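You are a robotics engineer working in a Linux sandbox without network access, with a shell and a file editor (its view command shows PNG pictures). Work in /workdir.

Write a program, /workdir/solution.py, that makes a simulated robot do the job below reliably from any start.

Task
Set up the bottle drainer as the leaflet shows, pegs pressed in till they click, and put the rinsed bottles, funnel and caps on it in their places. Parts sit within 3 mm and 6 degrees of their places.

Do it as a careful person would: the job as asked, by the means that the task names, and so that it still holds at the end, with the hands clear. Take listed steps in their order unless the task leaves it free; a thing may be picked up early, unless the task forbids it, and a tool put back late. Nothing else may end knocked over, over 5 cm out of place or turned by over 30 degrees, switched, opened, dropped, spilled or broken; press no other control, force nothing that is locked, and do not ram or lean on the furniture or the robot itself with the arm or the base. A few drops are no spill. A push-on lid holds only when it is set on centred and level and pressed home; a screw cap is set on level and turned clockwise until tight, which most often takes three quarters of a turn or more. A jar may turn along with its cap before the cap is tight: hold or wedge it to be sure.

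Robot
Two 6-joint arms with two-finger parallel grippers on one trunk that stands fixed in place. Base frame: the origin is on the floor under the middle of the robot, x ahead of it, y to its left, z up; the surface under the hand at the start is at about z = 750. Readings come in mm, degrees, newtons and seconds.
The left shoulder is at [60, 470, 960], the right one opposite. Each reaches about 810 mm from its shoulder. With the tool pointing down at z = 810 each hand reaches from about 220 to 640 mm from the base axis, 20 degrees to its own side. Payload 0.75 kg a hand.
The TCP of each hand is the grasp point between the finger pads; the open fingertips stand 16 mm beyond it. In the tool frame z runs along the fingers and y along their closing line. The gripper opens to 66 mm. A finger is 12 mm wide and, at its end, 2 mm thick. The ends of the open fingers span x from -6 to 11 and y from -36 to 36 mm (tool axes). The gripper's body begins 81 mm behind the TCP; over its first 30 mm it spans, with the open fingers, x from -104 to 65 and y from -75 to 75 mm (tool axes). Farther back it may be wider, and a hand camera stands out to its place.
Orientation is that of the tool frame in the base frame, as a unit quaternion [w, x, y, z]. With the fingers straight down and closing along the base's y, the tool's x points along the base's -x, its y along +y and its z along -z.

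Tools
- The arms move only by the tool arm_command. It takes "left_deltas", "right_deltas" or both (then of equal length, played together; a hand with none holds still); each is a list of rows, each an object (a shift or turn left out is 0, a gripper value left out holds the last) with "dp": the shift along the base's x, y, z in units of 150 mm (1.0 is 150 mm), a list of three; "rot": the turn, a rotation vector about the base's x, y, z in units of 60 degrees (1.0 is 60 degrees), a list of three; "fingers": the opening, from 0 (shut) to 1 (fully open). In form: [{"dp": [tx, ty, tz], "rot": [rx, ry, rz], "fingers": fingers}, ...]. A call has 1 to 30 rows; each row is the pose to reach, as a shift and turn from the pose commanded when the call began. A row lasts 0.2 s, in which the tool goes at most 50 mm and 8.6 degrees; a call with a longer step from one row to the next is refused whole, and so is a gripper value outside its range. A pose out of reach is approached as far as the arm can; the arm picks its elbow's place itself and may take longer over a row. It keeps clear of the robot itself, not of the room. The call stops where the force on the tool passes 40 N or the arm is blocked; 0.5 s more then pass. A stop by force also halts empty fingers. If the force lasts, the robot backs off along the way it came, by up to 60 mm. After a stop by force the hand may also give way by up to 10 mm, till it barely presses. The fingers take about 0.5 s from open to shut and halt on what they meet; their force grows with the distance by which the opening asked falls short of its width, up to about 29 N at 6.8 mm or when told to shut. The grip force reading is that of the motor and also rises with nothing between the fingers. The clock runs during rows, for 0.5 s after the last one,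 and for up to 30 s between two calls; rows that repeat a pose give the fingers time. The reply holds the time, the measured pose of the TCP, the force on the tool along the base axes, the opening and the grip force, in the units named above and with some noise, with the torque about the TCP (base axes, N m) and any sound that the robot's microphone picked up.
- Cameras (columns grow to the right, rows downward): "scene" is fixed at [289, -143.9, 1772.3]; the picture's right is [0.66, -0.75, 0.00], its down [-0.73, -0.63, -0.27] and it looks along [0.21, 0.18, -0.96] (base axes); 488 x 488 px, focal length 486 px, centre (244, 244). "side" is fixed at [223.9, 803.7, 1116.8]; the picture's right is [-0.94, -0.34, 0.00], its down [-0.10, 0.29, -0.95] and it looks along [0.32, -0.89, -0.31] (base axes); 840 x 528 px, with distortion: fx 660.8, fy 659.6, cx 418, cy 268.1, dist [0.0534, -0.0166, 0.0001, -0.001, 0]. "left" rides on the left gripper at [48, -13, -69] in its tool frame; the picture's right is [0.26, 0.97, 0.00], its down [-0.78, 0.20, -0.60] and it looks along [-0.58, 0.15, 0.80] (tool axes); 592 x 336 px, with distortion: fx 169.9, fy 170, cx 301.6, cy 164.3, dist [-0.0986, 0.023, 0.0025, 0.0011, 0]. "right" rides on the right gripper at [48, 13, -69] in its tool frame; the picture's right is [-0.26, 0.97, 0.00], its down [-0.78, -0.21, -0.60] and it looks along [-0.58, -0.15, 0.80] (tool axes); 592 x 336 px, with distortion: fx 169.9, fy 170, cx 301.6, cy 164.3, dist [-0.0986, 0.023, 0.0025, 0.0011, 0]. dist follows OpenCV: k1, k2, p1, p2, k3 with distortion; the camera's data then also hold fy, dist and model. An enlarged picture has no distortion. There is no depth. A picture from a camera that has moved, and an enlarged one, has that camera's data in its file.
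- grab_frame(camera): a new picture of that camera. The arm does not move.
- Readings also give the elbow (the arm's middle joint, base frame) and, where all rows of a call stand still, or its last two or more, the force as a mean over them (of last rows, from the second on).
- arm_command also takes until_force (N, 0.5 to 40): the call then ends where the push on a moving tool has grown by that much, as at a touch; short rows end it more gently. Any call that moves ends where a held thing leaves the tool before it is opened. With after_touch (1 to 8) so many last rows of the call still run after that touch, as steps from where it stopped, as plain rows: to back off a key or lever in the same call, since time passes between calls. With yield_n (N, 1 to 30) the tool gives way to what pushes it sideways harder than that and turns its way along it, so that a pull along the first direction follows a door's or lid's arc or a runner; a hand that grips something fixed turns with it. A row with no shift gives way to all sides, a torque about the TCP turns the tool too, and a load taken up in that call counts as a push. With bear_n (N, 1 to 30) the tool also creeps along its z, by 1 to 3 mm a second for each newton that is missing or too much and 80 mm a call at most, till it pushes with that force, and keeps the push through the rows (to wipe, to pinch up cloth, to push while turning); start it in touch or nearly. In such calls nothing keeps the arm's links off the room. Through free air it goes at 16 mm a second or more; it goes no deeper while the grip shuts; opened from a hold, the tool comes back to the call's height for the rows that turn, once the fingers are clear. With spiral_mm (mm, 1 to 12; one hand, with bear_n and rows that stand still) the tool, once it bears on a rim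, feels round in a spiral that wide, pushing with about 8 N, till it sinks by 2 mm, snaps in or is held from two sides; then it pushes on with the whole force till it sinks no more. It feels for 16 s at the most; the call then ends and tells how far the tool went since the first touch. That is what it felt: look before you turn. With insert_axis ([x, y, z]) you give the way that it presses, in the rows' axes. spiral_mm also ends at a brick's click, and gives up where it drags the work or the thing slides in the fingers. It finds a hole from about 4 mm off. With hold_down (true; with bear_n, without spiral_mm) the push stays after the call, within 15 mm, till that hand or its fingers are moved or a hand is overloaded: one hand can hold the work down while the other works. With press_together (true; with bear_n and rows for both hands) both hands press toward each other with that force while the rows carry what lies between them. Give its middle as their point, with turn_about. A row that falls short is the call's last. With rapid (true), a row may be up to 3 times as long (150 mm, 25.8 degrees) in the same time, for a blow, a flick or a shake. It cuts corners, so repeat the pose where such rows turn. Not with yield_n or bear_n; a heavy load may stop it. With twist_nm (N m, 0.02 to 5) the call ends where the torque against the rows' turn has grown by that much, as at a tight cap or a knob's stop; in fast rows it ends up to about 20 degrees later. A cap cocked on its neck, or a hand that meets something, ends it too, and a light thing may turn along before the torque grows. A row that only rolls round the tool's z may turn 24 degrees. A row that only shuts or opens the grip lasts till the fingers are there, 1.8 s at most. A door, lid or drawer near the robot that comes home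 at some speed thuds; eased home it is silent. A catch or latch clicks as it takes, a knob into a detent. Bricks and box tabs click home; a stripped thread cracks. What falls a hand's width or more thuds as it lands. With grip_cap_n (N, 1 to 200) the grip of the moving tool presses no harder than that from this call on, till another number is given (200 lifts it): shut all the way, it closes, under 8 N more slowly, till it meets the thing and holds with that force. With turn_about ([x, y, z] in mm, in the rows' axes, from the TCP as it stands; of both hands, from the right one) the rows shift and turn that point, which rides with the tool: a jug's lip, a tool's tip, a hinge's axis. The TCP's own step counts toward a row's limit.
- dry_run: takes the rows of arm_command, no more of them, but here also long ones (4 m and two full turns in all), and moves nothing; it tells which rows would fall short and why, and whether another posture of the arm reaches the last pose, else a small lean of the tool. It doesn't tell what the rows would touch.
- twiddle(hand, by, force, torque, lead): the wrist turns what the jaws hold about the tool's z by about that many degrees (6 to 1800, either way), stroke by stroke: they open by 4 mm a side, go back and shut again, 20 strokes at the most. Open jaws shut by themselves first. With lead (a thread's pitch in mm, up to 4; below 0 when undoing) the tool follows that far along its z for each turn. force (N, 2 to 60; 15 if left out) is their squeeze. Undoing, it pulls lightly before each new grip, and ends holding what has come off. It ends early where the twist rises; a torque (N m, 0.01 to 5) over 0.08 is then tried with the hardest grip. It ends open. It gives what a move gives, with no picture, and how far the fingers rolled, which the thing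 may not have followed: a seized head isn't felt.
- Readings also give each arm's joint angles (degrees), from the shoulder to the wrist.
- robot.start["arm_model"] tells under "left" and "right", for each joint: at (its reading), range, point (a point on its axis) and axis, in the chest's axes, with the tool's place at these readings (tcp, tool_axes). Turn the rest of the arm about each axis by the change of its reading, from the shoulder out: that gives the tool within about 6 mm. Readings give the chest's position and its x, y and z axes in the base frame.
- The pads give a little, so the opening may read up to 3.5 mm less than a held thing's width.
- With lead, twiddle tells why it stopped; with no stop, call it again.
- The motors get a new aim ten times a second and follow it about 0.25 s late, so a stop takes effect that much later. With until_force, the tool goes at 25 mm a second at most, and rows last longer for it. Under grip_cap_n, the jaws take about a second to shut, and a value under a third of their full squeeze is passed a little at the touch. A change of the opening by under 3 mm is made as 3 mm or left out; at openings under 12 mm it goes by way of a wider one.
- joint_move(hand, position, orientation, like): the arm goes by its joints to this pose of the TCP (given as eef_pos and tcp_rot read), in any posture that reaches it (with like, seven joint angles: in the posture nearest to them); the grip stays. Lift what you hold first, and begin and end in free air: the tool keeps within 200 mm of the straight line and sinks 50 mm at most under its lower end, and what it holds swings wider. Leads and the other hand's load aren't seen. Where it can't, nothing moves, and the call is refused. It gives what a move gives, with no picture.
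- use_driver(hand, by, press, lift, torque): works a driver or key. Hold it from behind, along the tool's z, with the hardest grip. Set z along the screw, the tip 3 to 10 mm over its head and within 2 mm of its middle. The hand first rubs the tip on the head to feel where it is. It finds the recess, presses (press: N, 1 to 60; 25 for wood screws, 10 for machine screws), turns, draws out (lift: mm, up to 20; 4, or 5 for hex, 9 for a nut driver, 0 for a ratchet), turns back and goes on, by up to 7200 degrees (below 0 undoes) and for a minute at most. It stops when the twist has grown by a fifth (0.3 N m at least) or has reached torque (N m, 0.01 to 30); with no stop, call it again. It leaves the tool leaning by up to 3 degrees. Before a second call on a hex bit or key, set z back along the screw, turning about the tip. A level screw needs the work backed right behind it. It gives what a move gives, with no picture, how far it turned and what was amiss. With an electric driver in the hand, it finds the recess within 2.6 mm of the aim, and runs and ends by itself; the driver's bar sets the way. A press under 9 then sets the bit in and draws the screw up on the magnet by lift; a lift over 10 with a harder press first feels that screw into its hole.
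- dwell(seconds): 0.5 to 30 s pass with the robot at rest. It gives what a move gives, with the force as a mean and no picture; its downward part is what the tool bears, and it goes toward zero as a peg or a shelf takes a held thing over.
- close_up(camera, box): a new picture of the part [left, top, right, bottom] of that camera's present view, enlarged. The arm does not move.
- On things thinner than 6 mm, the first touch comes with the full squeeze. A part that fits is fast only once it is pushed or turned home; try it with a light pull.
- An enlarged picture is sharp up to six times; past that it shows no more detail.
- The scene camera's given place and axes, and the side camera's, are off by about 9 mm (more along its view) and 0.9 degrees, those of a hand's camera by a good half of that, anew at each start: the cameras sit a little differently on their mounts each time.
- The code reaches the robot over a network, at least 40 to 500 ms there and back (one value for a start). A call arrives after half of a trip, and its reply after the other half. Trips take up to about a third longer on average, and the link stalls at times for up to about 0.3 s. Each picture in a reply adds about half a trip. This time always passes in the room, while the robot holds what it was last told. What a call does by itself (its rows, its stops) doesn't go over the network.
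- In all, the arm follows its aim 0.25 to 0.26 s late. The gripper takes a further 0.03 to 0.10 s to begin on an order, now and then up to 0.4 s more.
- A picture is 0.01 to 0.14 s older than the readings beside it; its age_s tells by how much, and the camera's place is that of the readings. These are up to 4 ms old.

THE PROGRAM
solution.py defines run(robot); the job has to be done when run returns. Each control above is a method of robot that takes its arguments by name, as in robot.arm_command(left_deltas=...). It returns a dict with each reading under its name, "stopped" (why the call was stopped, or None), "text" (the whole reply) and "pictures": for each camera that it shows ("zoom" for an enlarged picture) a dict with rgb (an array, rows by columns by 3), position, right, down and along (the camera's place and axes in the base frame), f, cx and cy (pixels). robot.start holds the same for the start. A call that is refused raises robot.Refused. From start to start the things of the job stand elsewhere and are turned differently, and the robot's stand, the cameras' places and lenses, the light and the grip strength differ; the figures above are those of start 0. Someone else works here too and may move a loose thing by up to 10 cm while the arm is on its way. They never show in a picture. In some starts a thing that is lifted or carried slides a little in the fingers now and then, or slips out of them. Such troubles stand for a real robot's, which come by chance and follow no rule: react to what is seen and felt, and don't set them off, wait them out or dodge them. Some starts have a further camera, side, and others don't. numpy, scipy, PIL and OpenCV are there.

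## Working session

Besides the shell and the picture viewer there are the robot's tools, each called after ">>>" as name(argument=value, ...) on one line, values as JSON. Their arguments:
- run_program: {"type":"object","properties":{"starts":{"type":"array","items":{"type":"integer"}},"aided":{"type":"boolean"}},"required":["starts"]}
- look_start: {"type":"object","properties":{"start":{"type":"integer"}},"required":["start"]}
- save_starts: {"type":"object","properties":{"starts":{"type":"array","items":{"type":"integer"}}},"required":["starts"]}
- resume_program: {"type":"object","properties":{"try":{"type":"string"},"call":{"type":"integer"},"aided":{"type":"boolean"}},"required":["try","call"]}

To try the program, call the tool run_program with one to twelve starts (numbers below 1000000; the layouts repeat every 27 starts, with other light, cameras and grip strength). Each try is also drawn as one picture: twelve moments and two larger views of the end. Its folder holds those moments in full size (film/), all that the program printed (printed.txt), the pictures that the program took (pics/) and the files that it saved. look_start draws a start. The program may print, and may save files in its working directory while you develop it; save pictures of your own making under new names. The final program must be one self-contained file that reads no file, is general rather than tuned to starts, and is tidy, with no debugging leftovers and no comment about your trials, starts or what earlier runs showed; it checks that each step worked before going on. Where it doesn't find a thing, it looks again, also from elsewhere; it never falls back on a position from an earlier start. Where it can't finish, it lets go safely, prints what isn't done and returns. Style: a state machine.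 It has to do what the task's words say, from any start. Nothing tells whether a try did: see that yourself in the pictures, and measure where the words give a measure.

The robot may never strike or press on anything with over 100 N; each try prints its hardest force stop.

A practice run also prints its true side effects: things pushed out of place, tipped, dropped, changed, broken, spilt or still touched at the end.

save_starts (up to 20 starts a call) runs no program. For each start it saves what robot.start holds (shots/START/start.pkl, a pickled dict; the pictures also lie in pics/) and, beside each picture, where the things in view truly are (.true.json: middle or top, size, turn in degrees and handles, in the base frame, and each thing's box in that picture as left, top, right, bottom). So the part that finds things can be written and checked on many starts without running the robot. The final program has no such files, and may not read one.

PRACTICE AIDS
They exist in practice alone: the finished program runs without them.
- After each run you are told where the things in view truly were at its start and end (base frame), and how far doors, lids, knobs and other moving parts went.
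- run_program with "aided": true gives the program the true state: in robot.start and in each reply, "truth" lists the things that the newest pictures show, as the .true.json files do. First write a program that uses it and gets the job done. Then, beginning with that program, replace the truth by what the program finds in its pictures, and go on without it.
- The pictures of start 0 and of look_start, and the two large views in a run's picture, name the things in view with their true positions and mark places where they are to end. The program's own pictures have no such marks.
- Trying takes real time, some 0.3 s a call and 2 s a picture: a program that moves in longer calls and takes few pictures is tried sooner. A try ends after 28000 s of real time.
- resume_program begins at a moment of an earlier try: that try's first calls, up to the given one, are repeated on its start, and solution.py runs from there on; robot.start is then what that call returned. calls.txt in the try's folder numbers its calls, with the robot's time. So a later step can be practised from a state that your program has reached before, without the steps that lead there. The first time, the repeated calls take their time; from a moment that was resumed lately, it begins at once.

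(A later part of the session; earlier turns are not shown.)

>>> run_program(starts=[120,121,122,123,124,125,126,127,128,129,130,131], aided=true)

```text
start 120: the program ran to its end; ended at 1075 s after 700 calls; force stops 0; side effects: none; picture: runs/028_start120/film.png
truly, at the start (base frame, mm): bottle drainer middle [425.0, -47.0, 762.0], turned -97.0 degrees; cap rail middle [336.0, -355.0, 768.0], turned -89.0 degrees; rinsed pink bottle middle [466.0, 305.0, 771.0], turned -90.0 degrees; rinsed cap middle [267.0, -261.0, 763.0], turned -89.0 degrees; rinsed green bottle middle [466.0, 230.0, 771.0], turned -90.0 degrees; rinsed cap middle [246.0, -308.0, 763.0], turned -18.0 degrees; rinsed orange bottle middle [311.0, 230.0, 769.0], turned -90.0 degrees; rinsed cap middle [270.0, -357.0, 763.0], turned -89.0 degrees; rinsed purple bottle middle [311.0, 155.0, 769.0], turned -90.0 degrees; rinsed cap middle [257.0, -403.0, 763.0], turned -89.0 degrees; rinsed yellow bottle middle [311.0, 305.0, 769.0], turned -90.0 degrees; rinsed cap middle [272.0, -453.0, 763.0], turned -89.0 degrees; small funnel middle [473.0, 156.0, 787.0], turned -90.0 degrees; long peg middle [395.0, -253.0, 830.0], turned -89.0 degrees; long peg middle [396.0, -293.0, 830.0], turned -89.0 degrees; long peg middle [397.0, -333.0, 830.0], turned -89.0 degrees
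truly, at the end (base frame, mm): bottle drainer middle [426.0, -47.0, 762.0], turned -97.0 degrees; cap rail middle [357.0, -39.0, 776.0], turned 83.0 degrees; rinsed pink bottle middle [493.0, 27.0, 844.0], turned 83.0 degrees; rinsed cap middle [367.0, 48.0, 787.0], turned 83.0 degrees; rinsed green bottle middle [472.0, -135.0, 845.0], turned -99.0 degrees; rinsed cap middle [361.0, 5.0, 787.0], turned -176.0 degrees; rinsed orange bottle middle [311.0, 230.0, 769.0], turned -90.0 degrees; rinsed cap middle [356.0, -38.0, 787.0], turned 48.0 degrees; rinsed purple bottle middle [417.0, -46.0, 826.0], turned 81.0 degrees; rinsed cap middle [352.0, -82.0, 787.0], turned 24.0 degrees; rinsed yellow bottle middle [406.0, -128.0, 826.0], turned -99.0 degrees; rinsed cap middle [345.0, -126.0, 787.0], turned 69.0 degrees; small funnel middle [483.0, -54.0, 803.0], turned -30.0 degrees; long peg middle [493.0, 27.0, 830.0], turned 36.0 degrees; long peg middle [483.0, -54.0, 830.0], turned 52.0 degrees; long peg middle [473.0, -136.0, 830.0], turned -39.0 degrees
SUMMARY done 16/18; 58 redo left long peg [2.61 1.12] | 75 redo left long peg [4.03 1.77] | 161 redo right long peg [3.85 1.71] | 215 align left short peg: the left short peg is not to be made out in the fingers | 224 align left short peg: the left short peg is not to be made out in the fingers | 233 align left short peg: the left short peg is not to be made out in the fingers | 242 align left short peg: the left short peg is not to be made out in the fingers | 251 align left short peg: the left short peg is not to be made out in the fingers | 260 align left short peg: the left short peg is not to be made out in the fingers | 269 align left short peg: the left short peg is not to be made out in the fingers | 278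 align left short peg: the left short peg is not to be made out in the fingers | 389 fetch green bottle: the green bottle is not where it was

start 121: the program ran to its end; ended at 940 s after 686 calls; force stops 0; side effects: none; picture: runs/028_start121/film.png
truly, at the start (base frame, mm): bottle drainer middle [427.0, -9.0, 762.0], turned -93.0 degrees; cap rail middle [366.0, -294.0, 768.0], turned -90.0 degrees; rinsed pink bottle middle [462.0, 368.0, 771.0], turned -93.0 degrees; rinsed cap middle [300.0, -198.0, 763.0], turned -90.0 degrees; rinsed green bottle middle [458.0, 293.0, 771.0], turned -93.0 degrees; rinsed cap middle [300.0, -246.0, 763.0], turned -90.0 degrees; rinsed orange bottle middle [303.0, 301.0, 769.0], turned -93.0 degrees; rinsed cap middle [300.0, -294.0, 763.0], turned -90.0 degrees; rinsed purple bottle middle [300.0, 226.0, 769.0], turned -93.0 degrees; rinsed cap middle [300.0, -342.0, 763.0], turned -90.0 degrees; rinsed yellow bottle middle [307.0, 376.0, 769.0], turned -93.0 degrees; rinsed cap middle [300.0, -390.0, 763.0], turned -90.0 degrees; small funnel middle [462.0, 219.0, 787.0], turned -93.0 degrees; long peg middle [428.0, -194.0, 830.0], turned -90.0 degrees; long peg middle [428.0, -234.0, 830.0], turned -90.0 degrees; long peg middle [428.0, -274.0, 830.0], turned -90.0 degrees
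truly, at the end (base frame, mm): bottle drainer middle [428.0, -8.0, 762.0], turned -93.0 degrees; cap rail middle [359.0, -4.0, 776.0], turned -93.0 degrees; rinsed pink bottle middle [490.0, 70.0, 845.0], turned 87.0 degrees; rinsed cap middle [364.0, 83.0, 787.0], turned -155.0 degrees; rinsed green bottle middle [481.0, -92.0, 845.0], turned -95.0 degrees; rinsed cap middle [361.0, 39.0, 787.0], turned -49.0 degrees; rinsed orange bottle middle [423.0, 75.0, 827.0], turned -97.0 degrees; rinsed cap middle [358.0, -4.0, 787.0], turned 27.0 degrees; rinsed purple bottle middle [419.0, -7.0, 826.0], turned -93.0 degrees; rinsed cap middle [355.0, -48.0, 787.0], turned 11.0 degrees; rinsed yellow bottle middle [415.0, -88.0, 826.0], turned -95.0 degrees; rinsed cap middle [354.0, -92.0, 787.0], turned 42.0 degrees; small funnel middle [486.0, -11.0, 803.0], turned -125.0 degrees; long peg middle [490.0, 71.0, 830.0], turned -31.0 degrees; long peg middle [486.0, -11.0, 830.0], turned 29.0 degrees; long peg middle [481.0, -93.0, 830.0], turned -49.0 degrees
SUMMARY done 18/18; 62 redo left long peg [2.96 1.3 ] | 103 redo middle long peg [4.07 1.76] | 120 redo middle long peg [3.1  1.34] | 166 redo right long peg [2.23 0.98] | 233 redo left short peg [3.24 1.94]

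start 122: the program ran to its end; ended at 1023 s after 722 calls; force stops 0; side effects: none; picture: runs/028_start122/film.png
truly, at the start (base frame, mm): bottle drainer middle [461.0, -96.0, 762.0], turned -83.0 degrees; cap rail middle [396.0, -390.0, 768.0], turned -92.0 degrees; rinsed pink bottle middle [515.0, 263.0, 771.0], turned -95.0 degrees; rinsed cap middle [316.0, -283.0, 763.0], turned -174.0 degrees; rinsed green bottle middle [509.0, 189.0, 771.0], turned -95.0 degrees; rinsed cap middle [331.0, -340.0, 763.0], turned -92.0 degrees; rinsed orange bottle middle [354.0, 202.0, 769.0], turned -95.0 degrees; rinsed cap middle [330.0, -388.0, 763.0], turned -92.0 degrees; rinsed purple bottle middle [348.0, 127.0, 769.0], turned -95.0 degrees; rinsed cap middle [328.0, -436.0, 763.0], turned -92.0 degrees; rinsed yellow bottle middle [361.0, 277.0, 769.0], turned -95.0 degrees; rinsed cap middle [327.0, -484.0, 763.0], turned -92.0 degrees; small funnel middle [510.0, 115.0, 787.0], turned -95.0 degrees; long peg middle [460.0, -292.0, 830.0], turned -92.0 degrees; long peg middle [459.0, -332.0, 830.0], turned -92.0 degrees; long peg middle [458.0, -372.0, 830.0], turned -92.0 degrees
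truly, at the end (base frame, mm): bottle drainer middle [461.0, -96.0, 762.0], turned -83.0 degrees; cap rail middle [392.0, -105.0, 776.0], turned 97.0 degrees; rinsed pink bottle middle [507.0, -8.0, 845.0], turned -83.0 degrees; rinsed cap middle [380.0, -18.0, 787.0], turned 57.0 degrees; rinsed green bottle middle [528.0, -170.0, 845.0], turned -83.0 degrees; rinsed cap middle [386.0, -62.0, 787.0], turned 44.0 degrees; rinsed orange bottle middle [442.0, -15.0, 827.0], turned -84.0 degrees; rinsed cap middle [392.0, -106.0, 787.0], turned 63.0 degrees; rinsed purple bottle middle [451.0, -97.0, 827.0], turned -82.0 degrees; rinsed cap middle [397.0, -149.0, 787.0], turned 47.0 degrees; rinsed yellow bottle middle [463.0, -180.0, 826.0], turned -83.0 degrees; rinsed cap middle [403.0, -193.0, 787.0], turned 109.0 degrees; small funnel middle [518.0, -90.0, 803.0], turned -104.0 degrees; long peg middle [508.0, -8.0, 830.0], turned -39.0 degrees; long peg middle [518.0, -89.0, 830.0], turned 52.0 degrees; long peg middle [528.0, -171.0, 830.0], turned 36.0 degrees
SUMMARY done 18/18; 112 fetch cap rail: the cap rail is not where it was | 201 redo middle short peg [2.53 1.53] | 565 redo cap 2 [3.05 0.38] | 636 redo cap 4 [3.92 0.37] | 653 redo cap 4 [2.8  0.48] | 670 redo cap 4 [2.71 0.55]

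start 123: the program ran to its end; ended at 1191 s after 878 calls; force stops 0; side effects: none; picture: runs/028_start123/film.png
truly, at the start (base frame, mm): bottle drainer middle [591.0, -105.0, 762.0], turned -92.0 degrees; cap rail middle [520.0, -402.0, 768.0], turned -88.0 degrees; rinsed pink bottle middle [618.0, 242.0, 771.0], turned -90.0 degrees; rinsed cap middle [453.0, -350.0, 763.0], turned 2.0 degrees; rinsed green bottle middle [618.0, 167.0, 771.0], turned -90.0 degrees; rinsed cap middle [414.0, -236.0, 759.0], turned -118.0 degrees; rinsed orange bottle middle [463.0, 167.0, 769.0], turned -90.0 degrees; rinsed cap middle [436.0, -401.0, 763.0], turned -121.0 degrees; rinsed purple bottle middle [463.0, 92.0, 769.0], turned -90.0 degrees; rinsed cap middle [456.0, -452.0, 763.0], turned -88.0 degrees; rinsed yellow bottle middle [463.0, 242.0, 769.0], turned -90.0 degrees; rinsed cap middle [457.0, -500.0, 763.0], turned -88.0 degrees; small funnel middle [625.0, 93.0, 787.0], turned -90.0 degrees; long peg middle [579.0, -301.0, 830.0], turned -88.0 degrees; long peg middle [580.0, -341.0, 830.0], turned -88.0 degrees; long peg middle [582.0, -381.0, 830.0], turned -88.0 degrees
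truly, at the end (base frame, mm): bottle drainer middle [551.0, -107.0, 762.0], turned -92.0 degrees; cap rail middle [481.0, -105.0, 776.0], turned -92.0 degrees; rinsed pink bottle middle [612.0, -28.0, 844.0], turned -95.0 degrees; rinsed cap middle [482.0, -61.0, 787.0], turned 135.0 degrees; rinsed green bottle middle [606.0, -193.0, 845.0], turned -96.0 degrees; rinsed cap middle [484.0, -18.0, 787.0], turned -75.0 degrees; rinsed orange bottle middle [546.0, -25.0, 827.0], turned -93.0 degrees; rinsed cap middle [480.0, -106.0, 787.0], turned 117.0 degrees; rinsed purple bottle middle [543.0, -107.0, 827.0], turned -91.0 degrees; rinsed cap middle [478.0, -148.0, 787.0], turned 60.0 degrees; rinsed yellow bottle middle [539.0, -190.0, 826.0], turned -94.0 degrees; rinsed cap middle [476.0, -192.0, 787.0], turned -166.0 degrees; small funnel middle [608.0, -111.0, 803.0], turned 150.0 degrees; long peg middle [612.0, -27.0, 830.0], turned 13.0 degrees; long peg middle [608.0, -110.0, 830.0], turned -34.0 degrees; long peg middle [606.0, -191.0, 830.0], turned 41.0 degrees
SUMMARY done 18/18; 93 press left long peg: the left long peg did not snap in | 148 redo middle long peg [2.78 1.21] | 189 press right long peg: the right long peg did not snap in | 212 redo right long peg [2.84 1.22] | 230 redo right long peg [2.33 1.01] | 432 redo green bottle [1.   5.03] | 457 redo green bottle [1.78 4.71] | 498 redo green bottle [1.28 6.31] | 820 redo cap 4 [2.95 0.93]

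start 124: the program ran to its end; ended at 951 s after 694 calls; force stops 0; side effects: none; picture: runs/028_start124/film.png
truly, at the start (base frame, mm): bottle drainer middle [513.0, 52.0, 762.0], turned -91.0 degrees; cap rail middle [471.0, -247.0, 768.0], turned -94.0 degrees; rinsed pink bottle middle [561.0, 429.0, 771.0], turned -88.0 degrees; rinsed cap middle [426.0, -148.0, 763.0], turned 14.0 degrees; rinsed green bottle middle [564.0, 354.0, 771.0], turned -88.0 degrees; rinsed cap middle [408.0, -194.0, 763.0], turned -94.0 degrees; rinsed orange bottle middle [409.0, 348.0, 769.0], turned -88.0 degrees; rinsed cap middle [378.0, -242.0, 763.0], turned 104.0 degrees; rinsed purple bottle middle [411.0, 273.0, 769.0], turned -88.0 degrees; rinsed cap middle [401.0, -290.0, 763.0], turned -94.0 degrees; rinsed yellow bottle middle [406.0, 423.0, 769.0], turned -88.0 degrees; rinsed cap middle [398.0, -338.0, 763.0], turned -94.0 degrees; small funnel middle [574.0, 281.0, 787.0], turned -88.0 degrees; long peg middle [540.0, -152.0, 830.0], turned -94.0 degrees; long peg middle [537.0, -192.0, 830.0], turned -94.0 degrees; long peg middle [534.0, -232.0, 830.0], turned -94.0 degrees
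truly, at the end (base frame, mm): bottle drainer middle [480.0, 47.0, 762.0], turned -92.0 degrees; cap rail middle [410.0, 49.0, 776.0], turned -92.0 degrees; rinsed pink bottle middle [541.0, 127.0, 844.0], turned 86.0 degrees; rinsed cap middle [413.0, 138.0, 787.0], turned -19.0 degrees; rinsed green bottle middle [534.0, -37.0, 845.0], turned -92.0 degrees; rinsed cap middle [412.0, 93.0, 787.0], turned 158.0 degrees; rinsed orange bottle middle [474.0, 129.0, 827.0], turned 89.0 degrees; rinsed cap middle [409.0, 50.0, 787.0], turned -46.0 degrees; rinsed purple bottle middle [471.0, 48.0, 827.0], turned 87.0 degrees; rinsed cap middle [408.0, 6.0, 787.0], turned -52.0 degrees; rinsed yellow bottle middle [468.0, -35.0, 827.0], turned -93.0 degrees; rinsed cap middle [407.0, -38.0, 787.0], turned -21.0 degrees; small funnel middle [537.0, 45.0, 803.0], turned -131.0 degrees; long peg middle [541.0, 127.0, 830.0], turned -152.0 degrees; long peg middle [537.0, 45.0, 830.0], turned -31.0 degrees; long peg middle [535.0, -37.0, 830.0], turned 14.0 degrees
SUMMARY done 18/18; 122 redo middle long peg [3.67 1.59] | 167 redo right long peg [3.29 1.42] | 284 redo right short peg [2.48 1.45] | 538 redo cap 1 [2.29 0.17] | 637 redo cap 4 [3.39 1.05]

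start 125: the program ran to its end; ended at 980 s after 672 calls; force stops 0; side effects: none; picture: runs/028_start125/film.png
truly, at the start (base frame, mm): bottle drainer middle [501.0, -48.0, 762.0], turned -91.0 degrees; cap rail middle [398.0, -340.0, 768.0], turned -90.0 degrees; rinsed pink bottle middle [522.0, 315.0, 771.0], turned -92.0 degrees; rinsed cap middle [313.0, -256.0, 763.0], turned -5.0 degrees; rinsed green bottle middle [520.0, 240.0, 771.0], turned -92.0 degrees; rinsed cap middle [510.0, -280.0, 759.0], turned 114.0 degrees; rinsed orange bottle middle [365.0, 245.0, 769.0], turned -92.0 degrees; rinsed cap middle [511.0, -417.0, 759.0], turned -129.0 degrees; rinsed purple bottle middle [362.0, 170.0, 769.0], turned -92.0 degrees; rinsed cap middle [329.0, -322.0, 763.0], turned -65.0 degrees; rinsed yellow bottle middle [367.0, 320.0, 769.0], turned -92.0 degrees; rinsed cap middle [332.0, -436.0, 763.0], turned -90.0 degrees; small funnel middle [525.0, 166.0, 787.0], turned -92.0 degrees; long peg middle [460.0, -240.0, 830.0], turned -90.0 degrees; long peg middle [460.0, -280.0, 830.0], turned -90.0 degrees; long peg middle [460.0, -320.0, 830.0], turned -90.0 degrees
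truly, at the end (base frame, mm): bottle drainer middle [501.0, -48.0, 762.0], turned -91.0 degrees; cap rail middle [432.0, -46.0, 776.0], turned -91.0 degrees; rinsed pink bottle middle [561.0, 33.0, 844.0], turned 88.0 degrees; rinsed cap middle [431.0, -3.0, 787.0], turned -156.0 degrees; rinsed green bottle middle [557.0, -132.0, 845.0], turned -95.0 degrees; rinsed cap middle [434.0, 41.0, 787.0], turned 157.0 degrees; rinsed orange bottle middle [495.0, 35.0, 827.0], turned 88.0 degrees; rinsed cap middle [431.0, -90.0, 787.0], turned -116.0 degrees; rinsed purple bottle middle [493.0, -47.0, 827.0], turned -91.0 degrees; rinsed cap middle [431.0, -44.0, 787.0], turned 158.0 degrees; rinsed yellow bottle middle [491.0, -129.0, 826.0], turned -90.0 degrees; rinsed cap middle [430.0, -133.0, 787.0], turned -175.0 degrees; small funnel middle [558.0, -49.0, 803.0], turned 2.0 degrees; long peg middle [561.0, 33.0, 830.0], turned -29.0 degrees; long peg middle [559.0, -49.0, 830.0], turned -32.0 degrees; long peg middle [557.0, -131.0, 830.0], turned -46.0 degrees
SUMMARY done 18/18; 124 redo right long peg [3.19 1.38] | 190 redo left short peg [2.9  1.72] | 309 hand_over green bottle: the green bottle has slid in the fingers

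start 126: the program ran to its end; ended at 2769 s after 1420 calls; force stops 1, the hardest at 51 N; side effects: none; picture: runs/028_start126/film.png
truly, at the start (base frame, mm): bottle drainer middle [395.0, -150.0, 762.0], turned -90.0 degrees; cap rail middle [363.0, -449.0, 768.0], turned -88.0 degrees; rinsed pink bottle middle [452.0, 207.0, 771.0], turned -90.0 degrees; rinsed cap middle [260.0, -284.0, 759.0], turned -117.0 degrees; rinsed green bottle middle [452.0, 132.0, 771.0], turned -90.0 degrees; rinsed cap middle [295.0, -404.0, 763.0], turned -88.0 degrees; rinsed orange bottle middle [298.0, 132.0, 769.0], turned -90.0 degrees; rinsed cap middle [252.0, -403.0, 764.0], turned -88.0 degrees; rinsed purple bottle middle [298.0, 57.0, 769.0], turned -90.0 degrees; rinsed cap middle [299.0, -500.0, 763.0], turned -88.0 degrees; rinsed yellow bottle middle [298.0, 207.0, 769.0], turned -90.0 degrees; rinsed cap middle [301.0, -548.0, 763.0], turned -88.0 degrees; small funnel middle [460.0, 58.0, 787.0], turned -90.0 degrees; long peg middle [421.0, -347.0, 830.0], turned -88.0 degrees; long peg middle [423.0, -387.0, 830.0], turned -88.0 degrees; long peg middle [424.0, -427.0, 830.0], turned -88.0 degrees
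truly, at the end (base frame, mm): bottle drainer middle [413.0, 1.0, 762.0], turned -73.0 degrees; cap rail middle [346.0, -19.0, 776.0], turned 108.0 degrees; rinsed pink bottle middle [444.0, 96.0, 845.0], turned -73.0 degrees; rinsed cap middle [321.0, 64.0, 787.0], turned -66.0 degrees; rinsed green bottle middle [492.0, -59.0, 847.0], turned -73.0 degrees; rinsed cap middle [334.0, 21.0, 787.0], turned 172.0 degrees; rinsed orange bottle middle [381.0, 76.0, 827.0], turned -72.0 degrees; rinsed cap middle [406.0, -114.0, 795.0], turned -175.0 degrees; rinsed purple bottle middle [406.0, -2.0, 827.0], turned -75.0 degrees; rinsed cap middle [361.0, -59.0, 787.0], turned -53.0 degrees; rinsed yellow bottle middle [431.0, -79.0, 831.0], turned -74.0 degrees; rinsed cap middle [257.0, -270.0, 772.0], turned -153.0 degrees; small funnel middle [467.0, 19.0, 803.0], turned -101.0 degrees; long peg middle [444.0, 97.0, 830.0], turned -28.0 degrees; long peg middle [468.0, 19.0, 830.0], turned 90.0 degrees; long peg middle [493.0, -60.0, 832.0], turned 93.0 degrees
SUMMARY done 15/18; 90 press middle long peg: the middle long peg did not snap in | 125 redo middle long peg [2.6  1.14] | 169 redo right long peg [2.63 1.15] | 578 redo cap 2 [2.25 0.34] | 612 align cap 3: the right arm did not get there: stopped in row 16 (right hand): the arm was blocked (hand on something outside); the commanded pose is now the measured one | 618 align cap 3: the right arm did not get there: stopped in row 6 (right hand): the held thing left the tool; the commanded pose is now the measured one | 652 align cap 3: the right arm did not get there: stopped in row 3 (right hand): the held thing left the tool; the commanded pose is now the measured one | 682 align cap 3: the right arm did not get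 there: stopped in row 8 (right hand): the held thing left the tool; the commanded pose is now the measured one | 706 fetch cap 3: the fingers did not close on the cap 3 | 734 fetch cap 3: the fingers do not get round the cap 3 | 762 fetch cap 4: the fingers do not get round the cap 4 | 800 fetch cap 4: the fingers do not get round the cap 4 | 836 align cap 4: the drainer is not where it was | 842 survey cap 4: the right arm did not get there: stopped in row 7 (right hand): the held thing left the tool; the commanded pose is now the measured one | 901 fetch cap 5: the fingers did not close on the cap 5 | 929 fetch cap 5: the fingers did not close on the cap 5 | 954 fetch cap 5: the right arm did not get there: stopped in row 6 (right hand): the force on the tool passed its limit at 51 N (t

start 127: the program ran to its end; ended at 1401 s after 874 calls; force stops 0; side effects: none; picture: runs/028_start127/film.png
truly, at the start (base frame, mm): bottle drainer middle [599.0, -36.0, 762.0], turned -89.0 degrees; cap rail middle [473.0, -344.0, 768.0], turned -93.0 degrees; rinsed pink bottle middle [612.0, 323.0, 771.0], turned -87.0 degrees; rinsed cap middle [412.0, -245.0, 763.0], turned -93.0 degrees; rinsed green bottle middle [616.0, 248.0, 771.0], turned -87.0 degrees; rinsed cap middle [426.0, -297.0, 763.0], turned -101.0 degrees; rinsed orange bottle middle [461.0, 240.0, 769.0], turned -87.0 degrees; rinsed cap middle [408.0, -341.0, 763.0], turned -93.0 degrees; rinsed purple bottle middle [465.0, 165.0, 769.0], turned -87.0 degrees; rinsed cap middle [405.0, -389.0, 763.0], turned -93.0 degrees; rinsed yellow bottle middle [457.0, 315.0, 769.0], turned -87.0 degrees; rinsed cap middle [403.0, -437.0, 763.0], turned -93.0 degrees; small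 funnel middle [627.0, 175.0, 787.0], turned -87.0 degrees; long peg middle [540.0, -247.0, 830.0], turned -93.0 degrees; long peg middle [538.0, -287.0, 830.0], turned -93.0 degrees; long peg middle [536.0, -327.0, 830.0], turned -93.0 degrees
truly, at the end (base frame, mm): bottle drainer middle [561.0, -40.0, 762.0], turned -89.0 degrees; cap rail middle [491.0, -41.0, 776.0], turned -89.0 degrees; rinsed pink bottle middle [618.0, 42.0, 844.0], turned 90.0 degrees; rinsed cap middle [490.0, 47.0, 787.0], turned -152.0 degrees; rinsed green bottle middle [620.0, -121.0, 845.0], turned -91.0 degrees; rinsed cap middle [491.0, 4.0, 787.0], turned 21.0 degrees; rinsed orange bottle middle [553.0, 42.0, 827.0], turned 90.0 degrees; rinsed cap middle [492.0, -41.0, 787.0], turned -150.0 degrees; rinsed purple bottle middle [553.0, -40.0, 827.0], turned -92.0 degrees; rinsed cap middle [492.0, -84.0, 787.0], turned -166.0 degrees; rinsed yellow bottle middle [554.0, -122.0, 826.0], turned -90.0 degrees; rinsed cap middle [492.0, -128.0, 787.0], turned -153.0 degrees; small funnel middle [559.0, 183.0, 787.0], turned -84.0 degrees; long peg middle [619.0, 43.0, 830.0], turned -163.0 degrees; long peg middle [619.0, -39.0, 830.0], turned 16.0 degrees; long peg middle [620.0, -121.0, 830.0], turned 16.0 degrees
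SUMMARY done 17/18; 107 redo left long peg [3.14 1.38] | 228 redo left short peg [3.32 1.98] | 273 redo middle short peg [3.52 2.12] | 472 redo green bottle [1.61 4.69] | 668 redo yellow bottle [2.48 4.49] | 819 redo cap 5 [2.68 0.43] | 848 redo cap 5 [2.37 0.65]

start 128: the program ran to its end; ended at 959 s after 666 calls; force stops 0; side effects: none; picture: runs/028_start128/film.png
truly, at the start (base frame, mm): bottle drainer middle [519.0, -100.0, 762.0], turned -87.0 degrees; cap rail middle [448.0, -390.0, 768.0], turned -90.0 degrees; rinsed pink bottle middle [551.0, 266.0, 771.0], turned -92.0 degrees; rinsed cap middle [559.0, -315.0, 759.0], turned -156.0 degrees; rinsed green bottle middle [549.0, 191.0, 771.0], turned -92.0 degrees; rinsed cap middle [338.0, -233.0, 759.0], turned -149.0 degrees; rinsed orange bottle middle [394.0, 195.0, 769.0], turned -92.0 degrees; rinsed cap middle [393.0, -425.0, 763.0], turned 83.0 degrees; rinsed purple bottle middle [392.0, 120.0, 769.0], turned -92.0 degrees; rinsed cap middle [365.0, -337.0, 763.0], turned 34.0 degrees; rinsed yellow bottle middle [396.0, 270.0, 769.0], turned -92.0 degrees; rinsed cap middle [382.0, -486.0, 763.0], turned -90.0 degrees; small funnel middle [554.0, 117.0, 787.0], turned -92.0 degrees; long peg middle [510.0, -290.0, 830.0], turned -90.0 degrees; long peg middle [510.0, -330.0, 830.0], turned -90.0 degrees; long peg middle [510.0, -370.0, 830.0], turned -90.0 degrees
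truly, at the end (base frame, mm): bottle drainer middle [519.0, -100.0, 762.0], turned -86.0 degrees; cap rail middle [449.0, -105.0, 776.0], turned -86.0 degrees; rinsed pink bottle middle [572.0, -15.0, 845.0], turned -90.0 degrees; rinsed cap middle [448.0, -60.0, 787.0], turned -137.0 degrees; rinsed green bottle middle [582.0, -176.0, 844.0], turned -88.0 degrees; rinsed cap middle [443.0, -18.0, 787.0], turned -100.0 degrees; rinsed orange bottle middle [505.0, -19.0, 827.0], turned -85.0 degrees; rinsed cap middle [451.0, -148.0, 787.0], turned -19.0 degrees; rinsed purple bottle middle [511.0, -100.0, 826.0], turned -87.0 degrees; rinsed cap middle [449.0, -104.0, 787.0], turned -83.0 degrees; rinsed yellow bottle middle [516.0, -183.0, 827.0], turned -90.0 degrees; rinsed cap middle [454.0, -192.0, 787.0], turned -163.0 degrees; small funnel middle [575.0, -97.0, 803.0], turned 121.0 degrees; long peg middle [571.0, -14.0, 830.0], turned -26.0 degrees; long peg middle [576.0, -96.0, 830.0], turned 33.0 degrees; long peg middle [582.0, -178.0, 830.0], turned 46.0 degrees
SUMMARY done 18/18; 72 redo left long peg [2.88 1.26] | 195 redo left short peg [2.54 1.51]

start 129: the program ran to its end; ended at 884 s after 654 calls; force stops 0; side effects: none; picture: runs/028_start129/film.png
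truly, at the start (base frame, mm): bottle drainer middle [468.0, 5.0, 762.0], turned -85.0 degrees; cap rail middle [385.0, -302.0, 768.0], turned -84.0 degrees; rinsed pink bottle middle [503.0, 357.0, 771.0], turned -90.0 degrees; rinsed cap middle [329.0, -207.0, 763.0], turned -88.0 degrees; rinsed green bottle middle [503.0, 282.0, 771.0], turned -90.0 degrees; rinsed cap middle [319.0, -140.0, 759.0], turned -73.0 degrees; rinsed orange bottle middle [348.0, 282.0, 769.0], turned -90.0 degrees; rinsed cap middle [294.0, -291.0, 763.0], turned 92.0 degrees; rinsed purple bottle middle [348.0, 207.0, 769.0], turned -90.0 degrees; rinsed cap middle [325.0, -357.0, 763.0], turned -84.0 degrees; rinsed yellow bottle middle [348.0, 357.0, 769.0], turned -90.0 degrees; rinsed cap middle [330.0, -405.0, 763.0], turned -84.0 degrees; small funnel middle [510.0, 208.0, 787.0], turned -90.0 degrees; long peg middle [436.0, -196.0, 830.0], turned -84.0 degrees; long peg middle [441.0, -236.0, 830.0], turned -84.0 degrees; long peg middle [445.0, -276.0, 830.0], turned -84.0 degrees
truly, at the end (base frame, mm): bottle drainer middle [468.0, 5.0, 762.0], turned -86.0 degrees; cap rail middle [398.0, 0.0, 776.0], turned -86.0 degrees; rinsed pink bottle middle [519.0, 91.0, 844.0], turned 94.0 degrees; rinsed cap middle [394.0, 44.0, 787.0], turned -169.0 degrees; rinsed green bottle middle [531.0, -72.0, 845.0], turned -86.0 degrees; rinsed cap middle [391.0, 87.0, 787.0], turned -23.0 degrees; rinsed orange bottle middle [453.0, 86.0, 827.0], turned 94.0 degrees; rinsed cap middle [398.0, 0.0, 787.0], turned -54.0 degrees; rinsed purple bottle middle [460.0, 4.0, 827.0], turned 94.0 degrees; rinsed cap middle [400.0, -44.0, 787.0], turned 41.0 degrees; rinsed yellow bottle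 middle [467.0, -77.0, 827.0], turned -85.0 degrees; rinsed cap middle [406.0, -88.0, 787.0], turned 70.0 degrees; small funnel middle [525.0, 10.0, 803.0], turned -126.0 degrees; long peg middle [519.0, 91.0, 830.0], turned -11.0 degrees; long peg middle [526.0, 9.0, 830.0], turned -26.0 degrees; long peg middle [532.0, -72.0, 830.0], turned -41.0 degrees
SUMMARY done 18/18; 89 redo middle long peg [5.38 2.33] | 192 redo left short peg [3.98 2.36] | 229 redo middle short peg [2.67 1.57] | 246 redo middle short peg [3.87 2.29]

start 130: the program ran to its end; ended at 1138 s after 714 calls; force stops 0; side effects: none; picture: runs/028_start130/film.png
truly, at the start (base frame, mm): bottle drainer middle [557.0, -48.0, 762.0], turned -88.0 degrees; cap rail middle [477.0, -338.0, 768.0], turned -85.0 degrees; rinsed pink bottle middle [604.0, 309.0, 771.0], turned -91.0 degrees; rinsed cap middle [403.0, -247.0, 763.0], turned -85.0 degrees; rinsed green bottle middle [603.0, 234.0, 771.0], turned -91.0 degrees; rinsed cap middle [407.0, -295.0, 763.0], turned -85.0 degrees; rinsed orange bottle middle [448.0, 236.0, 769.0], turned -91.0 degrees; rinsed cap middle [411.0, -343.0, 763.0], turned -85.0 degrees; rinsed purple bottle middle [447.0, 161.0, 769.0], turned -91.0 degrees; rinsed cap middle [415.0, -391.0, 763.0], turned -85.0 degrees; rinsed yellow bottle middle [450.0, 311.0, 769.0], turned -91.0 degrees; rinsed cap middle [419.0, -439.0, 763.0], turned -85.0 degrees; small funnel middle [609.0, 160.0, 787.0], turned -91.0 degrees; long peg middle [531.0, -233.0, 830.0], turned -85.0 degrees; long peg middle [534.0, -273.0, 830.0], turned -85.0 degrees; long peg middle [537.0, -313.0, 830.0], turned -85.0 degrees
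truly, at the end (base frame, mm): bottle drainer middle [521.0, -55.0, 762.0], turned -89.0 degrees; cap rail middle [451.0, -56.0, 776.0], turned -89.0 degrees; rinsed pink bottle middle [578.0, 29.0, 845.0], turned 90.0 degrees; rinsed cap middle [449.0, 32.0, 787.0], turned -146.0 degrees; rinsed green bottle middle [580.0, -136.0, 844.0], turned -93.0 degrees; rinsed cap middle [450.0, -12.0, 787.0], turned -175.0 degrees; rinsed orange bottle middle [512.0, 28.0, 826.0], turned 90.0 degrees; rinsed cap middle [450.0, -54.0, 787.0], turned -174.0 degrees; rinsed purple bottle middle [513.0, -55.0, 826.0], turned -90.0 degrees; rinsed cap middle [453.0, -99.0, 787.0], turned 171.0 degrees; rinsed yellow bottle middle [514.0, -137.0, 826.0], turned -88.0 degrees; rinsed cap middle [453.0, -143.0, 787.0], turned -160.0 degrees; small funnel middle [579.0, -54.0, 803.0], turned -48.0 degrees; long peg middle [578.0, 28.0, 830.0], turned 13.0 degrees; long peg middle [579.0, -54.0, 830.0], turned 30.0 degrees; long peg middle [580.0, -136.0, 830.0], turned 30.0 degrees
SUMMARY done 18/18; 83 redo left long peg [3.33 1.45] | 124 redo middle long peg [2.92 1.27] | 508 redo yellow bottle [1.95 2.2 ] | 556 redo cap 1 [2.87 0.45]

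start 131: the program ran to its end; ended at 941 s after 660 calls; force stops 0; side effects: none; picture: runs/028_start131/film.png
truly, at the start (base frame, mm): bottle drainer middle [401.0, -101.0, 762.0], turned -90.0 degrees; cap rail middle [339.0, -390.0, 768.0], turned -91.0 degrees; rinsed pink bottle middle [462.0, 252.0, 771.0], turned -90.0 degrees; rinsed cap middle [275.0, -293.0, 763.0], turned -91.0 degrees; rinsed green bottle middle [462.0, 177.0, 771.0], turned -90.0 degrees; rinsed cap middle [274.0, -341.0, 763.0], turned -91.0 degrees; rinsed orange bottle middle [307.0, 177.0, 769.0], turned -90.0 degrees; rinsed cap middle [290.0, -416.0, 763.0], turned -180.0 degrees; rinsed purple bottle middle [307.0, 102.0, 769.0], turned -90.0 degrees; rinsed cap middle [257.0, -244.0, 759.0], turned 103.0 degrees; rinsed yellow bottle middle [307.0, 252.0, 769.0], turned -90.0 degrees; rinsed cap middle [272.0, -485.0, 763.0], turned -91.0 degrees; small funnel middle [470.0, 103.0, 787.0], turned -90.0 degrees; long peg middle [403.0, -291.0, 830.0], turned -91.0 degrees; long peg middle [402.0, -331.0, 830.0], turned -91.0 degrees; long peg middle [402.0, -371.0, 830.0], turned -91.0 degrees
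truly, at the end (base frame, mm): bottle drainer middle [401.0, -101.0, 762.0], turned -90.0 degrees; cap rail middle [331.0, -101.0, 776.0], turned 90.0 degrees; rinsed pink bottle middle [459.0, -19.0, 845.0], turned 89.0 degrees; rinsed cap middle [330.0, -57.0, 787.0], turned 13.0 degrees; rinsed green bottle middle [458.0, -183.0, 845.0], turned -91.0 degrees; rinsed cap middle [331.0, -101.0, 787.0], turned 43.0 degrees; rinsed orange bottle middle [392.0, -20.0, 826.0], turned 90.0 degrees; rinsed cap middle [332.0, -146.0, 787.0], turned -45.0 degrees; rinsed purple bottle middle [393.0, -102.0, 826.0], turned -91.0 degrees; rinsed cap middle [331.0, -12.0, 787.0], turned -166.0 degrees; rinsed yellow bottle middle [393.0, -184.0, 826.0], turned -89.0 degrees; rinsed cap middle [332.0, -188.0, 787.0], turned 73.0 degrees; small funnel middle [458.0, -101.0, 803.0], turned -119.0 degrees; long peg middle [458.0, -19.0, 830.0], turned 65.0 degrees; long peg middle [459.0, -101.0, 830.0], turned 59.0 degrees; long peg middle [459.0, -183.0, 830.0], turned 43.0 degrees
SUMMARY done 18/18; 139 redo right long peg [3.1  1.33] | 440 fetch yellow bottle: the yellow bottle is not where it was | 527 redo cap 1 [2.59 0.33]
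```

```bash
cd /workdir/runs; awk '/^\[19[0-9] |^\[2[0-2][0-9] /' 028_start120/trace.txt | cut -c1-190 | head -70
```

```text
[190 287]     creep 1 [-0.9 -0.6 -1.4] -> [-0.5 -0.2 -1.8 -0.2  0.2 -0.1]
[193 287]     fit#162 DRAINER white ['scene'] sup 1.00/362 [-0.   0.1 -0.  -0.   0.   0. ]
[193 287]     fit#163 DRAINER white ['left'] sup 1.00/275 [ 0.5  0.5  0.1  0.1 -0.1  0. ]
[193 287]     fit#164 DRAINER white ['right'] sup 0.99/117 [ 0.3  0.2  0.   0.  -0.1  0. ]
[193 287]     fit#165 RAIL teal ['scene', 'left', 'right'] sup 0.94/404 [ 0.   0.2  0.2 -0.  -1.  -0. ]
[193 287]   measure slide 0.7 offset [-3.  -3.1 16. ] top [ 0.6 -2.4] turn [-0.4  7.3 -0.2]
[194 290]     steer right err [ 0.59 -1.14  0.69 -0.16  0.12 -0.4 ]
[196 295]     push 3 offset [0.89 1.04 0.5 ] F [11.5, 16.7, -3.4]
[197 296] == let_go cap rail right h28 tilt2 head180 roll0 cpu 19
[199 300] == check cap rail  cpu 20
[202 300]     fit#166 DRAINER white ['scene'] sup 1.00/407 [ 0.2  0.8 -0.   0.   0.  -0.2]
[202 300]     fit#167 DRAINER white ['left'] sup 1.00/274 [ 0.6  0.4 -0.   0.1 -0.1 -0. ]
[202 300]     fit#168 DRAINER white ['right'] sup 1.00/176 [-0.1 -0.1 -0.7 -0.   0.   0. ]
[202 300]     fit#169 RAIL teal ['scene', 'left', 'right'] sup 0.95/350 [ 0.3 -0.1 -0.2  0.   0.5  0. ]
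[202 300]     seated cap rail sup 0.95/350 [ 0.2 -0.  -0.2 -0.   0.5  0. ]
[202 300]   seat [ 0.18 -0.04 -0.22 -0.03  0.49  0.01] miss [0.48 0.49]
[202 300] == fetch left short peg  cpu 20
[202 300]     plan cost 0.0 right h37 tilt45 head-60 roll0 
[204 311]     settle right 2 err [ 0.14  0.5   1.53  0.24 -0.26  0.12] q [ 45.  20. 122. -50.  62. 135.]
[205 311]     fit#170 SHORT_PEG grey ['right'] sup 0.23/119 [ 1.1 -0.3  0.5  0.  -0.1  0. ]
[205 311]     fit#171 SHORT_PEG grey ['right'] sup 0.94/76 [  1.  -12.7   1.1   0.1  -0.3   0. ]
[205 311]     fit#172 SHORT_PEG grey ['right'] sup 0.25/119 [ 1.3 -1.8  0.4  0.  -0.1  0. ]
[205 311]     fit#173 SHORT_PEG grey ['right'] sup 0.94/76 [ 1.1 -6.9  1.   0.1 -0.3  0. ]
[205 311]     fit#174 SHORT_PEG grey ['right'] sup 0.30/103 [ 2.5  0.6 -0.  -0.1  0.1  0. ]
[205 311]     fit#175 SHORT_PEG grey ['right'] sup 0.90/83 [ 3.  -3.4  0.6  0.  -0.1  0. ]
[205 311]     fit#176 SHORT_PEG grey ['right'] sup 0.90/83 [ 3.1  2.4  0.6  0.  -0.1  0. ]
[205 311]     fit#177 SHORT_PEG grey ['right'] sup 0.62/85 [-3.1  4.8  0.1  0.1 -0.1  0. ]
[205 311]     fit#178 SHORT_PEG grey ['right'] sup 0.29/101 [-2.2  3.8 -0.   0.  -0.   0. ]
[205 311]     fit#179 SHORT_PEG grey ['right'] sup 0.06/103 [ 1.   2.3  0.   0.  -0.1  0. ]
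[205 311]     fit#180 SHORT_PEG grey ['right'] sup 0.48/103 [-4.7  3.9 -0.1  0.  -0.1  0. ]
[205 311]     fit#181 SHORT_PEG grey ['right'] sup 0.90/74 [-0.3 -9.5  1.5 -2.5 -1.5 -0. ]
[206 314]     steer right err [ 0.96  0.61 -0.91  0.18  0.01  0.15]
[207 316]     steer right err [-1.21 -1.25 -2.08 -0.17  0.5  -0.21]
[208 317]     gripped right 5.0 N 33.4
[209 318] == align left short peg right h35 tilt45 head-60 roll0 cpu 20
[211 330]     settle right 1 err [-1.39 -0.29 -2.74 -0.26  0.15  0.02] q [ 65.  49.  68. -52.  48.  85.]
[215 334]     fit#182 DRAINER white ['scene'] sup 1.00/367 [-0.  -0.  -0.1 -0.   0.   0. ]
[215 334]     fit#183 DRAINER white ['left'] sup 0.98/193 [ 0.1  0.2 -0.3 -0.2  0.   0. ]
[215 334]     fit#184 DRAINER white ['right'] sup 0.96/272 [ 0.2 -0.4  0.2 -0.1  0.  -0.1]
[215 334]     fit#185 SHORT_PEG grey ['scene', 'left', 'right'] sup 0.37/219 [-0.  -0.6 -5.4 -0.3  2.5  0. ]
[215 334]     fit#186 SHORT_PEG grey ['scene', 'left', 'right'] sup 0.35/219 [ 0.2 -0.6 -5.3 -0.3  2.6  0. ]
[215 334]     fit#187 SHORT_PEG grey ['scene', 'left', 'right'] sup 0.53/199 [-4.5 -1.2 -0.7  1.4  8.7 -0.1]
[215 334]     fit#188 SHORT_PEG grey ['scene', 'left', 'right'] sup 0.56/222 [-1.9 -2.8 -1.1  5.1  4.6 -1.3]
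[215 334]     fit#189 SHORT_PEG grey ['scene', 'left', 'right'] sup 0.35/141 [-7.1 -1.6 -0.5 -3.  -3.9 -0.7]
[215 334]     fit#190 SHORT_PEG grey ['scene', 'left', 'right'] sup 0.57/222 [-2.3 -2.8 -0.8  6.6 -7.2 -1.8]
[215 334]     fit#191 SHORT_PEG grey ['scene', 'left', 'right'] sup 0.33/138 [-0.1 -1.5  2.4 -5.4  9.8 -1.1]
[215 334]     fit#192 SHORT_PEG grey ['scene', 'left', 'right'] sup 0.29/259 [ 1.3 -1.4 -2.6  4.9  9.3 -5.1]
[215 334]     fit#193 SHORT_PEG grey ['scene', 'left', 'right'] sup 0.37/117 [-6.3 -1.   5.6 -8.  13.3 -3.2]
[215 334] TROUBLE align left short peg the left short peg is not to be made out in the fingers
[215 334] == recover left short peg right h35 tilt45 head15 roll0 cpu 22
[217 338]     gripped right 5.0 N 32.8
[219 338]     fit#194 DRAINER white ['scene'] sup 1.00/367 [ 0.1 -0.   0.   0.   0.  -0. ]
[220 338]     fit#195 DRAINER white ['scene'] sup 1.00/386 [-0.  0. -0. -0.  0.  0.]
[220 338] == align left short peg right h35 tilt45 head15 roll0 cpu 22
[221 342]     settle right 1 err [ 0.75  0.15  1.82  0.03 -0.09 -0.12] q [ 65.  49.  67. -52.  48.  85.]
[224 342]     fit#196 DRAINER white ['scene'] sup 1.00/368 [-0.1  0.  -0.1 -0.   0.   0. ]
[224 342]     fit#197 DRAINER white ['left'] sup 0.97/197 [-0.1 -0.3 -0.1 -0.2  0.  -0. ]
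[224 342]     fit#198 DRAINER white ['right'] sup 0.99/275 [ 0.3 -0.4  0.4 -0.1  0.  -0.1]
[224 342]     fit#199 SHORT_PEG grey ['scene', 'left', 'right'] sup 0.35/225 [-0.  -0.8 -4.6 -0.1  4.2  0. ]
[224 342]     fit#200 SHORT_PEG grey ['scene', 'left', 'right'] sup 0.27/212 [ 0.3 -0.6 -2.2 -1.7  2.7  0. ]
[224 342]     fit#201 SHORT_PEG grey ['scene', 'left', 'right'] sup 0.48/199 [-4.9 -1.  -1.2  0.9  7.3  0. ]
[224 342]     fit#202 SHORT_PEG grey ['scene', 'left', 'right'] sup 0.52/222 [-1.3 -2.4 -1.7  4.4  4.7 -1.1]
[224 342]     fit#203 SHORT_PEG grey ['scene', 'left', 'right'] sup 0.41/158 [-9.  -1.9 -7.1 -1.4 -1.6 -0.3]
[224 342]     fit#204 SHORT_PEG grey ['scene', 'left', 'right'] sup 0.37/237 [ 0.2 -1.6 -1.8  4.6 -4.3 -1.4]
[224 342]     fit#205 SHORT_PEG grey ['scene', 'left', 'right'] sup 0.44/125 [-6.  -1.3  3.1 -6.1  3.5 -2.1]
[224 342]     fit#206 SHORT_PEG grey ['scene', 'left', 'right'] sup 0.31/260 [ 2.6  1.9 -3.5 -0.  -0.   0. ]
[224 342]     fit#207 SHORT_PEG grey ['scene', 'left', 'right'] sup 0.25/138 [-3.3 -0.8 -0.1 -4.9  3.  -3.1]
[224 342] TROUBLE align left short peg the left short peg is not to be made out in the fingers
[224 342] == recover left short peg right h35 tilt45 head15 roll0 cpu 23
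[226 346]     gripped right 5.0 N 33.4
```

```bash
cd /workdir/runs; grep -n "funnel\|plan cost" 028_start127/trace.txt | grep -v "fit#" | cut -c1-170 | sed -n 8,60p
```

```text
458:[245 406]     plan cost 0.1 right h49 tilt45 head-60 roll0 
509:[289 463]     plan cost 0.0 right h37 tilt45 head-60 roll0 
541:[313 500] == fetch funnel  cpu 36
542:[313 500]     plan cost 6.9 left h60 tilt50 head15 roll0 passing
548:[319 514] == relay funnel left h60 tilt50 head15 roll0 cpu 37
552:[326 536] == fetch funnel  cpu 40
553:[326 536]     plan cost 12.8 left h60 tilt60 head135 roll0 passing
559:[333 552] == relay funnel left h60 tilt60 head135 roll0 cpu 41
563:[338 565] == fetch funnel  cpu 43
564:[338 565]     plan cost 12.9 left h60 tilt40 head120 roll0 passing
570:[344 576] == relay funnel left h60 tilt40 head120 roll0 cpu 44
574:[351 595] == seek funnel  cpu 45
576:[356 604] == fetch funnel  cpu 46
577:[356 604]     plan cost 12.9 left h60 tilt50 head120 roll0 passing
583:[362 617] == relay funnel left h59 tilt50 head120 roll0 cpu 47
587:[368 632] == seek funnel  cpu 48
589:[372 635] == fetch funnel  cpu 48
590:[372 635]     plan cost 12.9 left h60 tilt40 head120 roll180 passing
596:[378 649] == relay funnel left h60 tilt40 head120 roll180 cpu 50
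600:[383 661] == seek funnel  cpu 51
602:[387 665] == fetch funnel  cpu 51
603:[387 665]     plan cost 12.9 left h49 tilt30 head-120 roll0 passing
609:[393 678] == relay funnel left h50 tilt30 head-120 roll0 cpu 52
613:[398 695] == seek funnel  cpu 54
615:[402 698] == fetch funnel  cpu 54
616:[402 698]     plan cost 12.9 left h60 tilt10 head-30 roll180 passing
622:[409 714] == relay funnel left h59 tilt10 head-30 roll180 cpu 56
626:[415 729] == seek funnel  cpu 57
628:[420 736] == fetch funnel  cpu 57
629:[420 736]     plan cost 12.9 left h49 tilt30 head-90 roll0 passing
635:[426 748] == relay funnel left h50 tilt30 head-90 roll0 cpu 59
640:[431 760]     plan cost 5.2 left h76 tilt90 head-174 roll0 passing
738:[497 867]     plan cost 2.8 left h95 tilt75 head-174 roll0 
784:[535 924]     plan cost 3.3 left h36 tilt90 head-174 roll180 passing
843:[590 1003]     plan cost 2.1 left h71 tilt75 head-174 roll0 
889:[625 1066]     plan cost 3.3 left h36 tilt90 head-174 roll180 passing
973:[688 1159]     plan cost 1.5 right h14 tilt35 head105 roll0 
1011:[714 1196]     plan cost 0.8 right h14 tilt35 head-105 roll0 
1049:[743 1238]     plan cost 0.7 right h14 tilt25 head90 roll0 
1087:[766 1269]     plan cost 0.7 right h14 tilt25 head90 roll0 
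1133:[791 1304]     plan cost 0.4 right h14 tilt15 head90 roll0 
```

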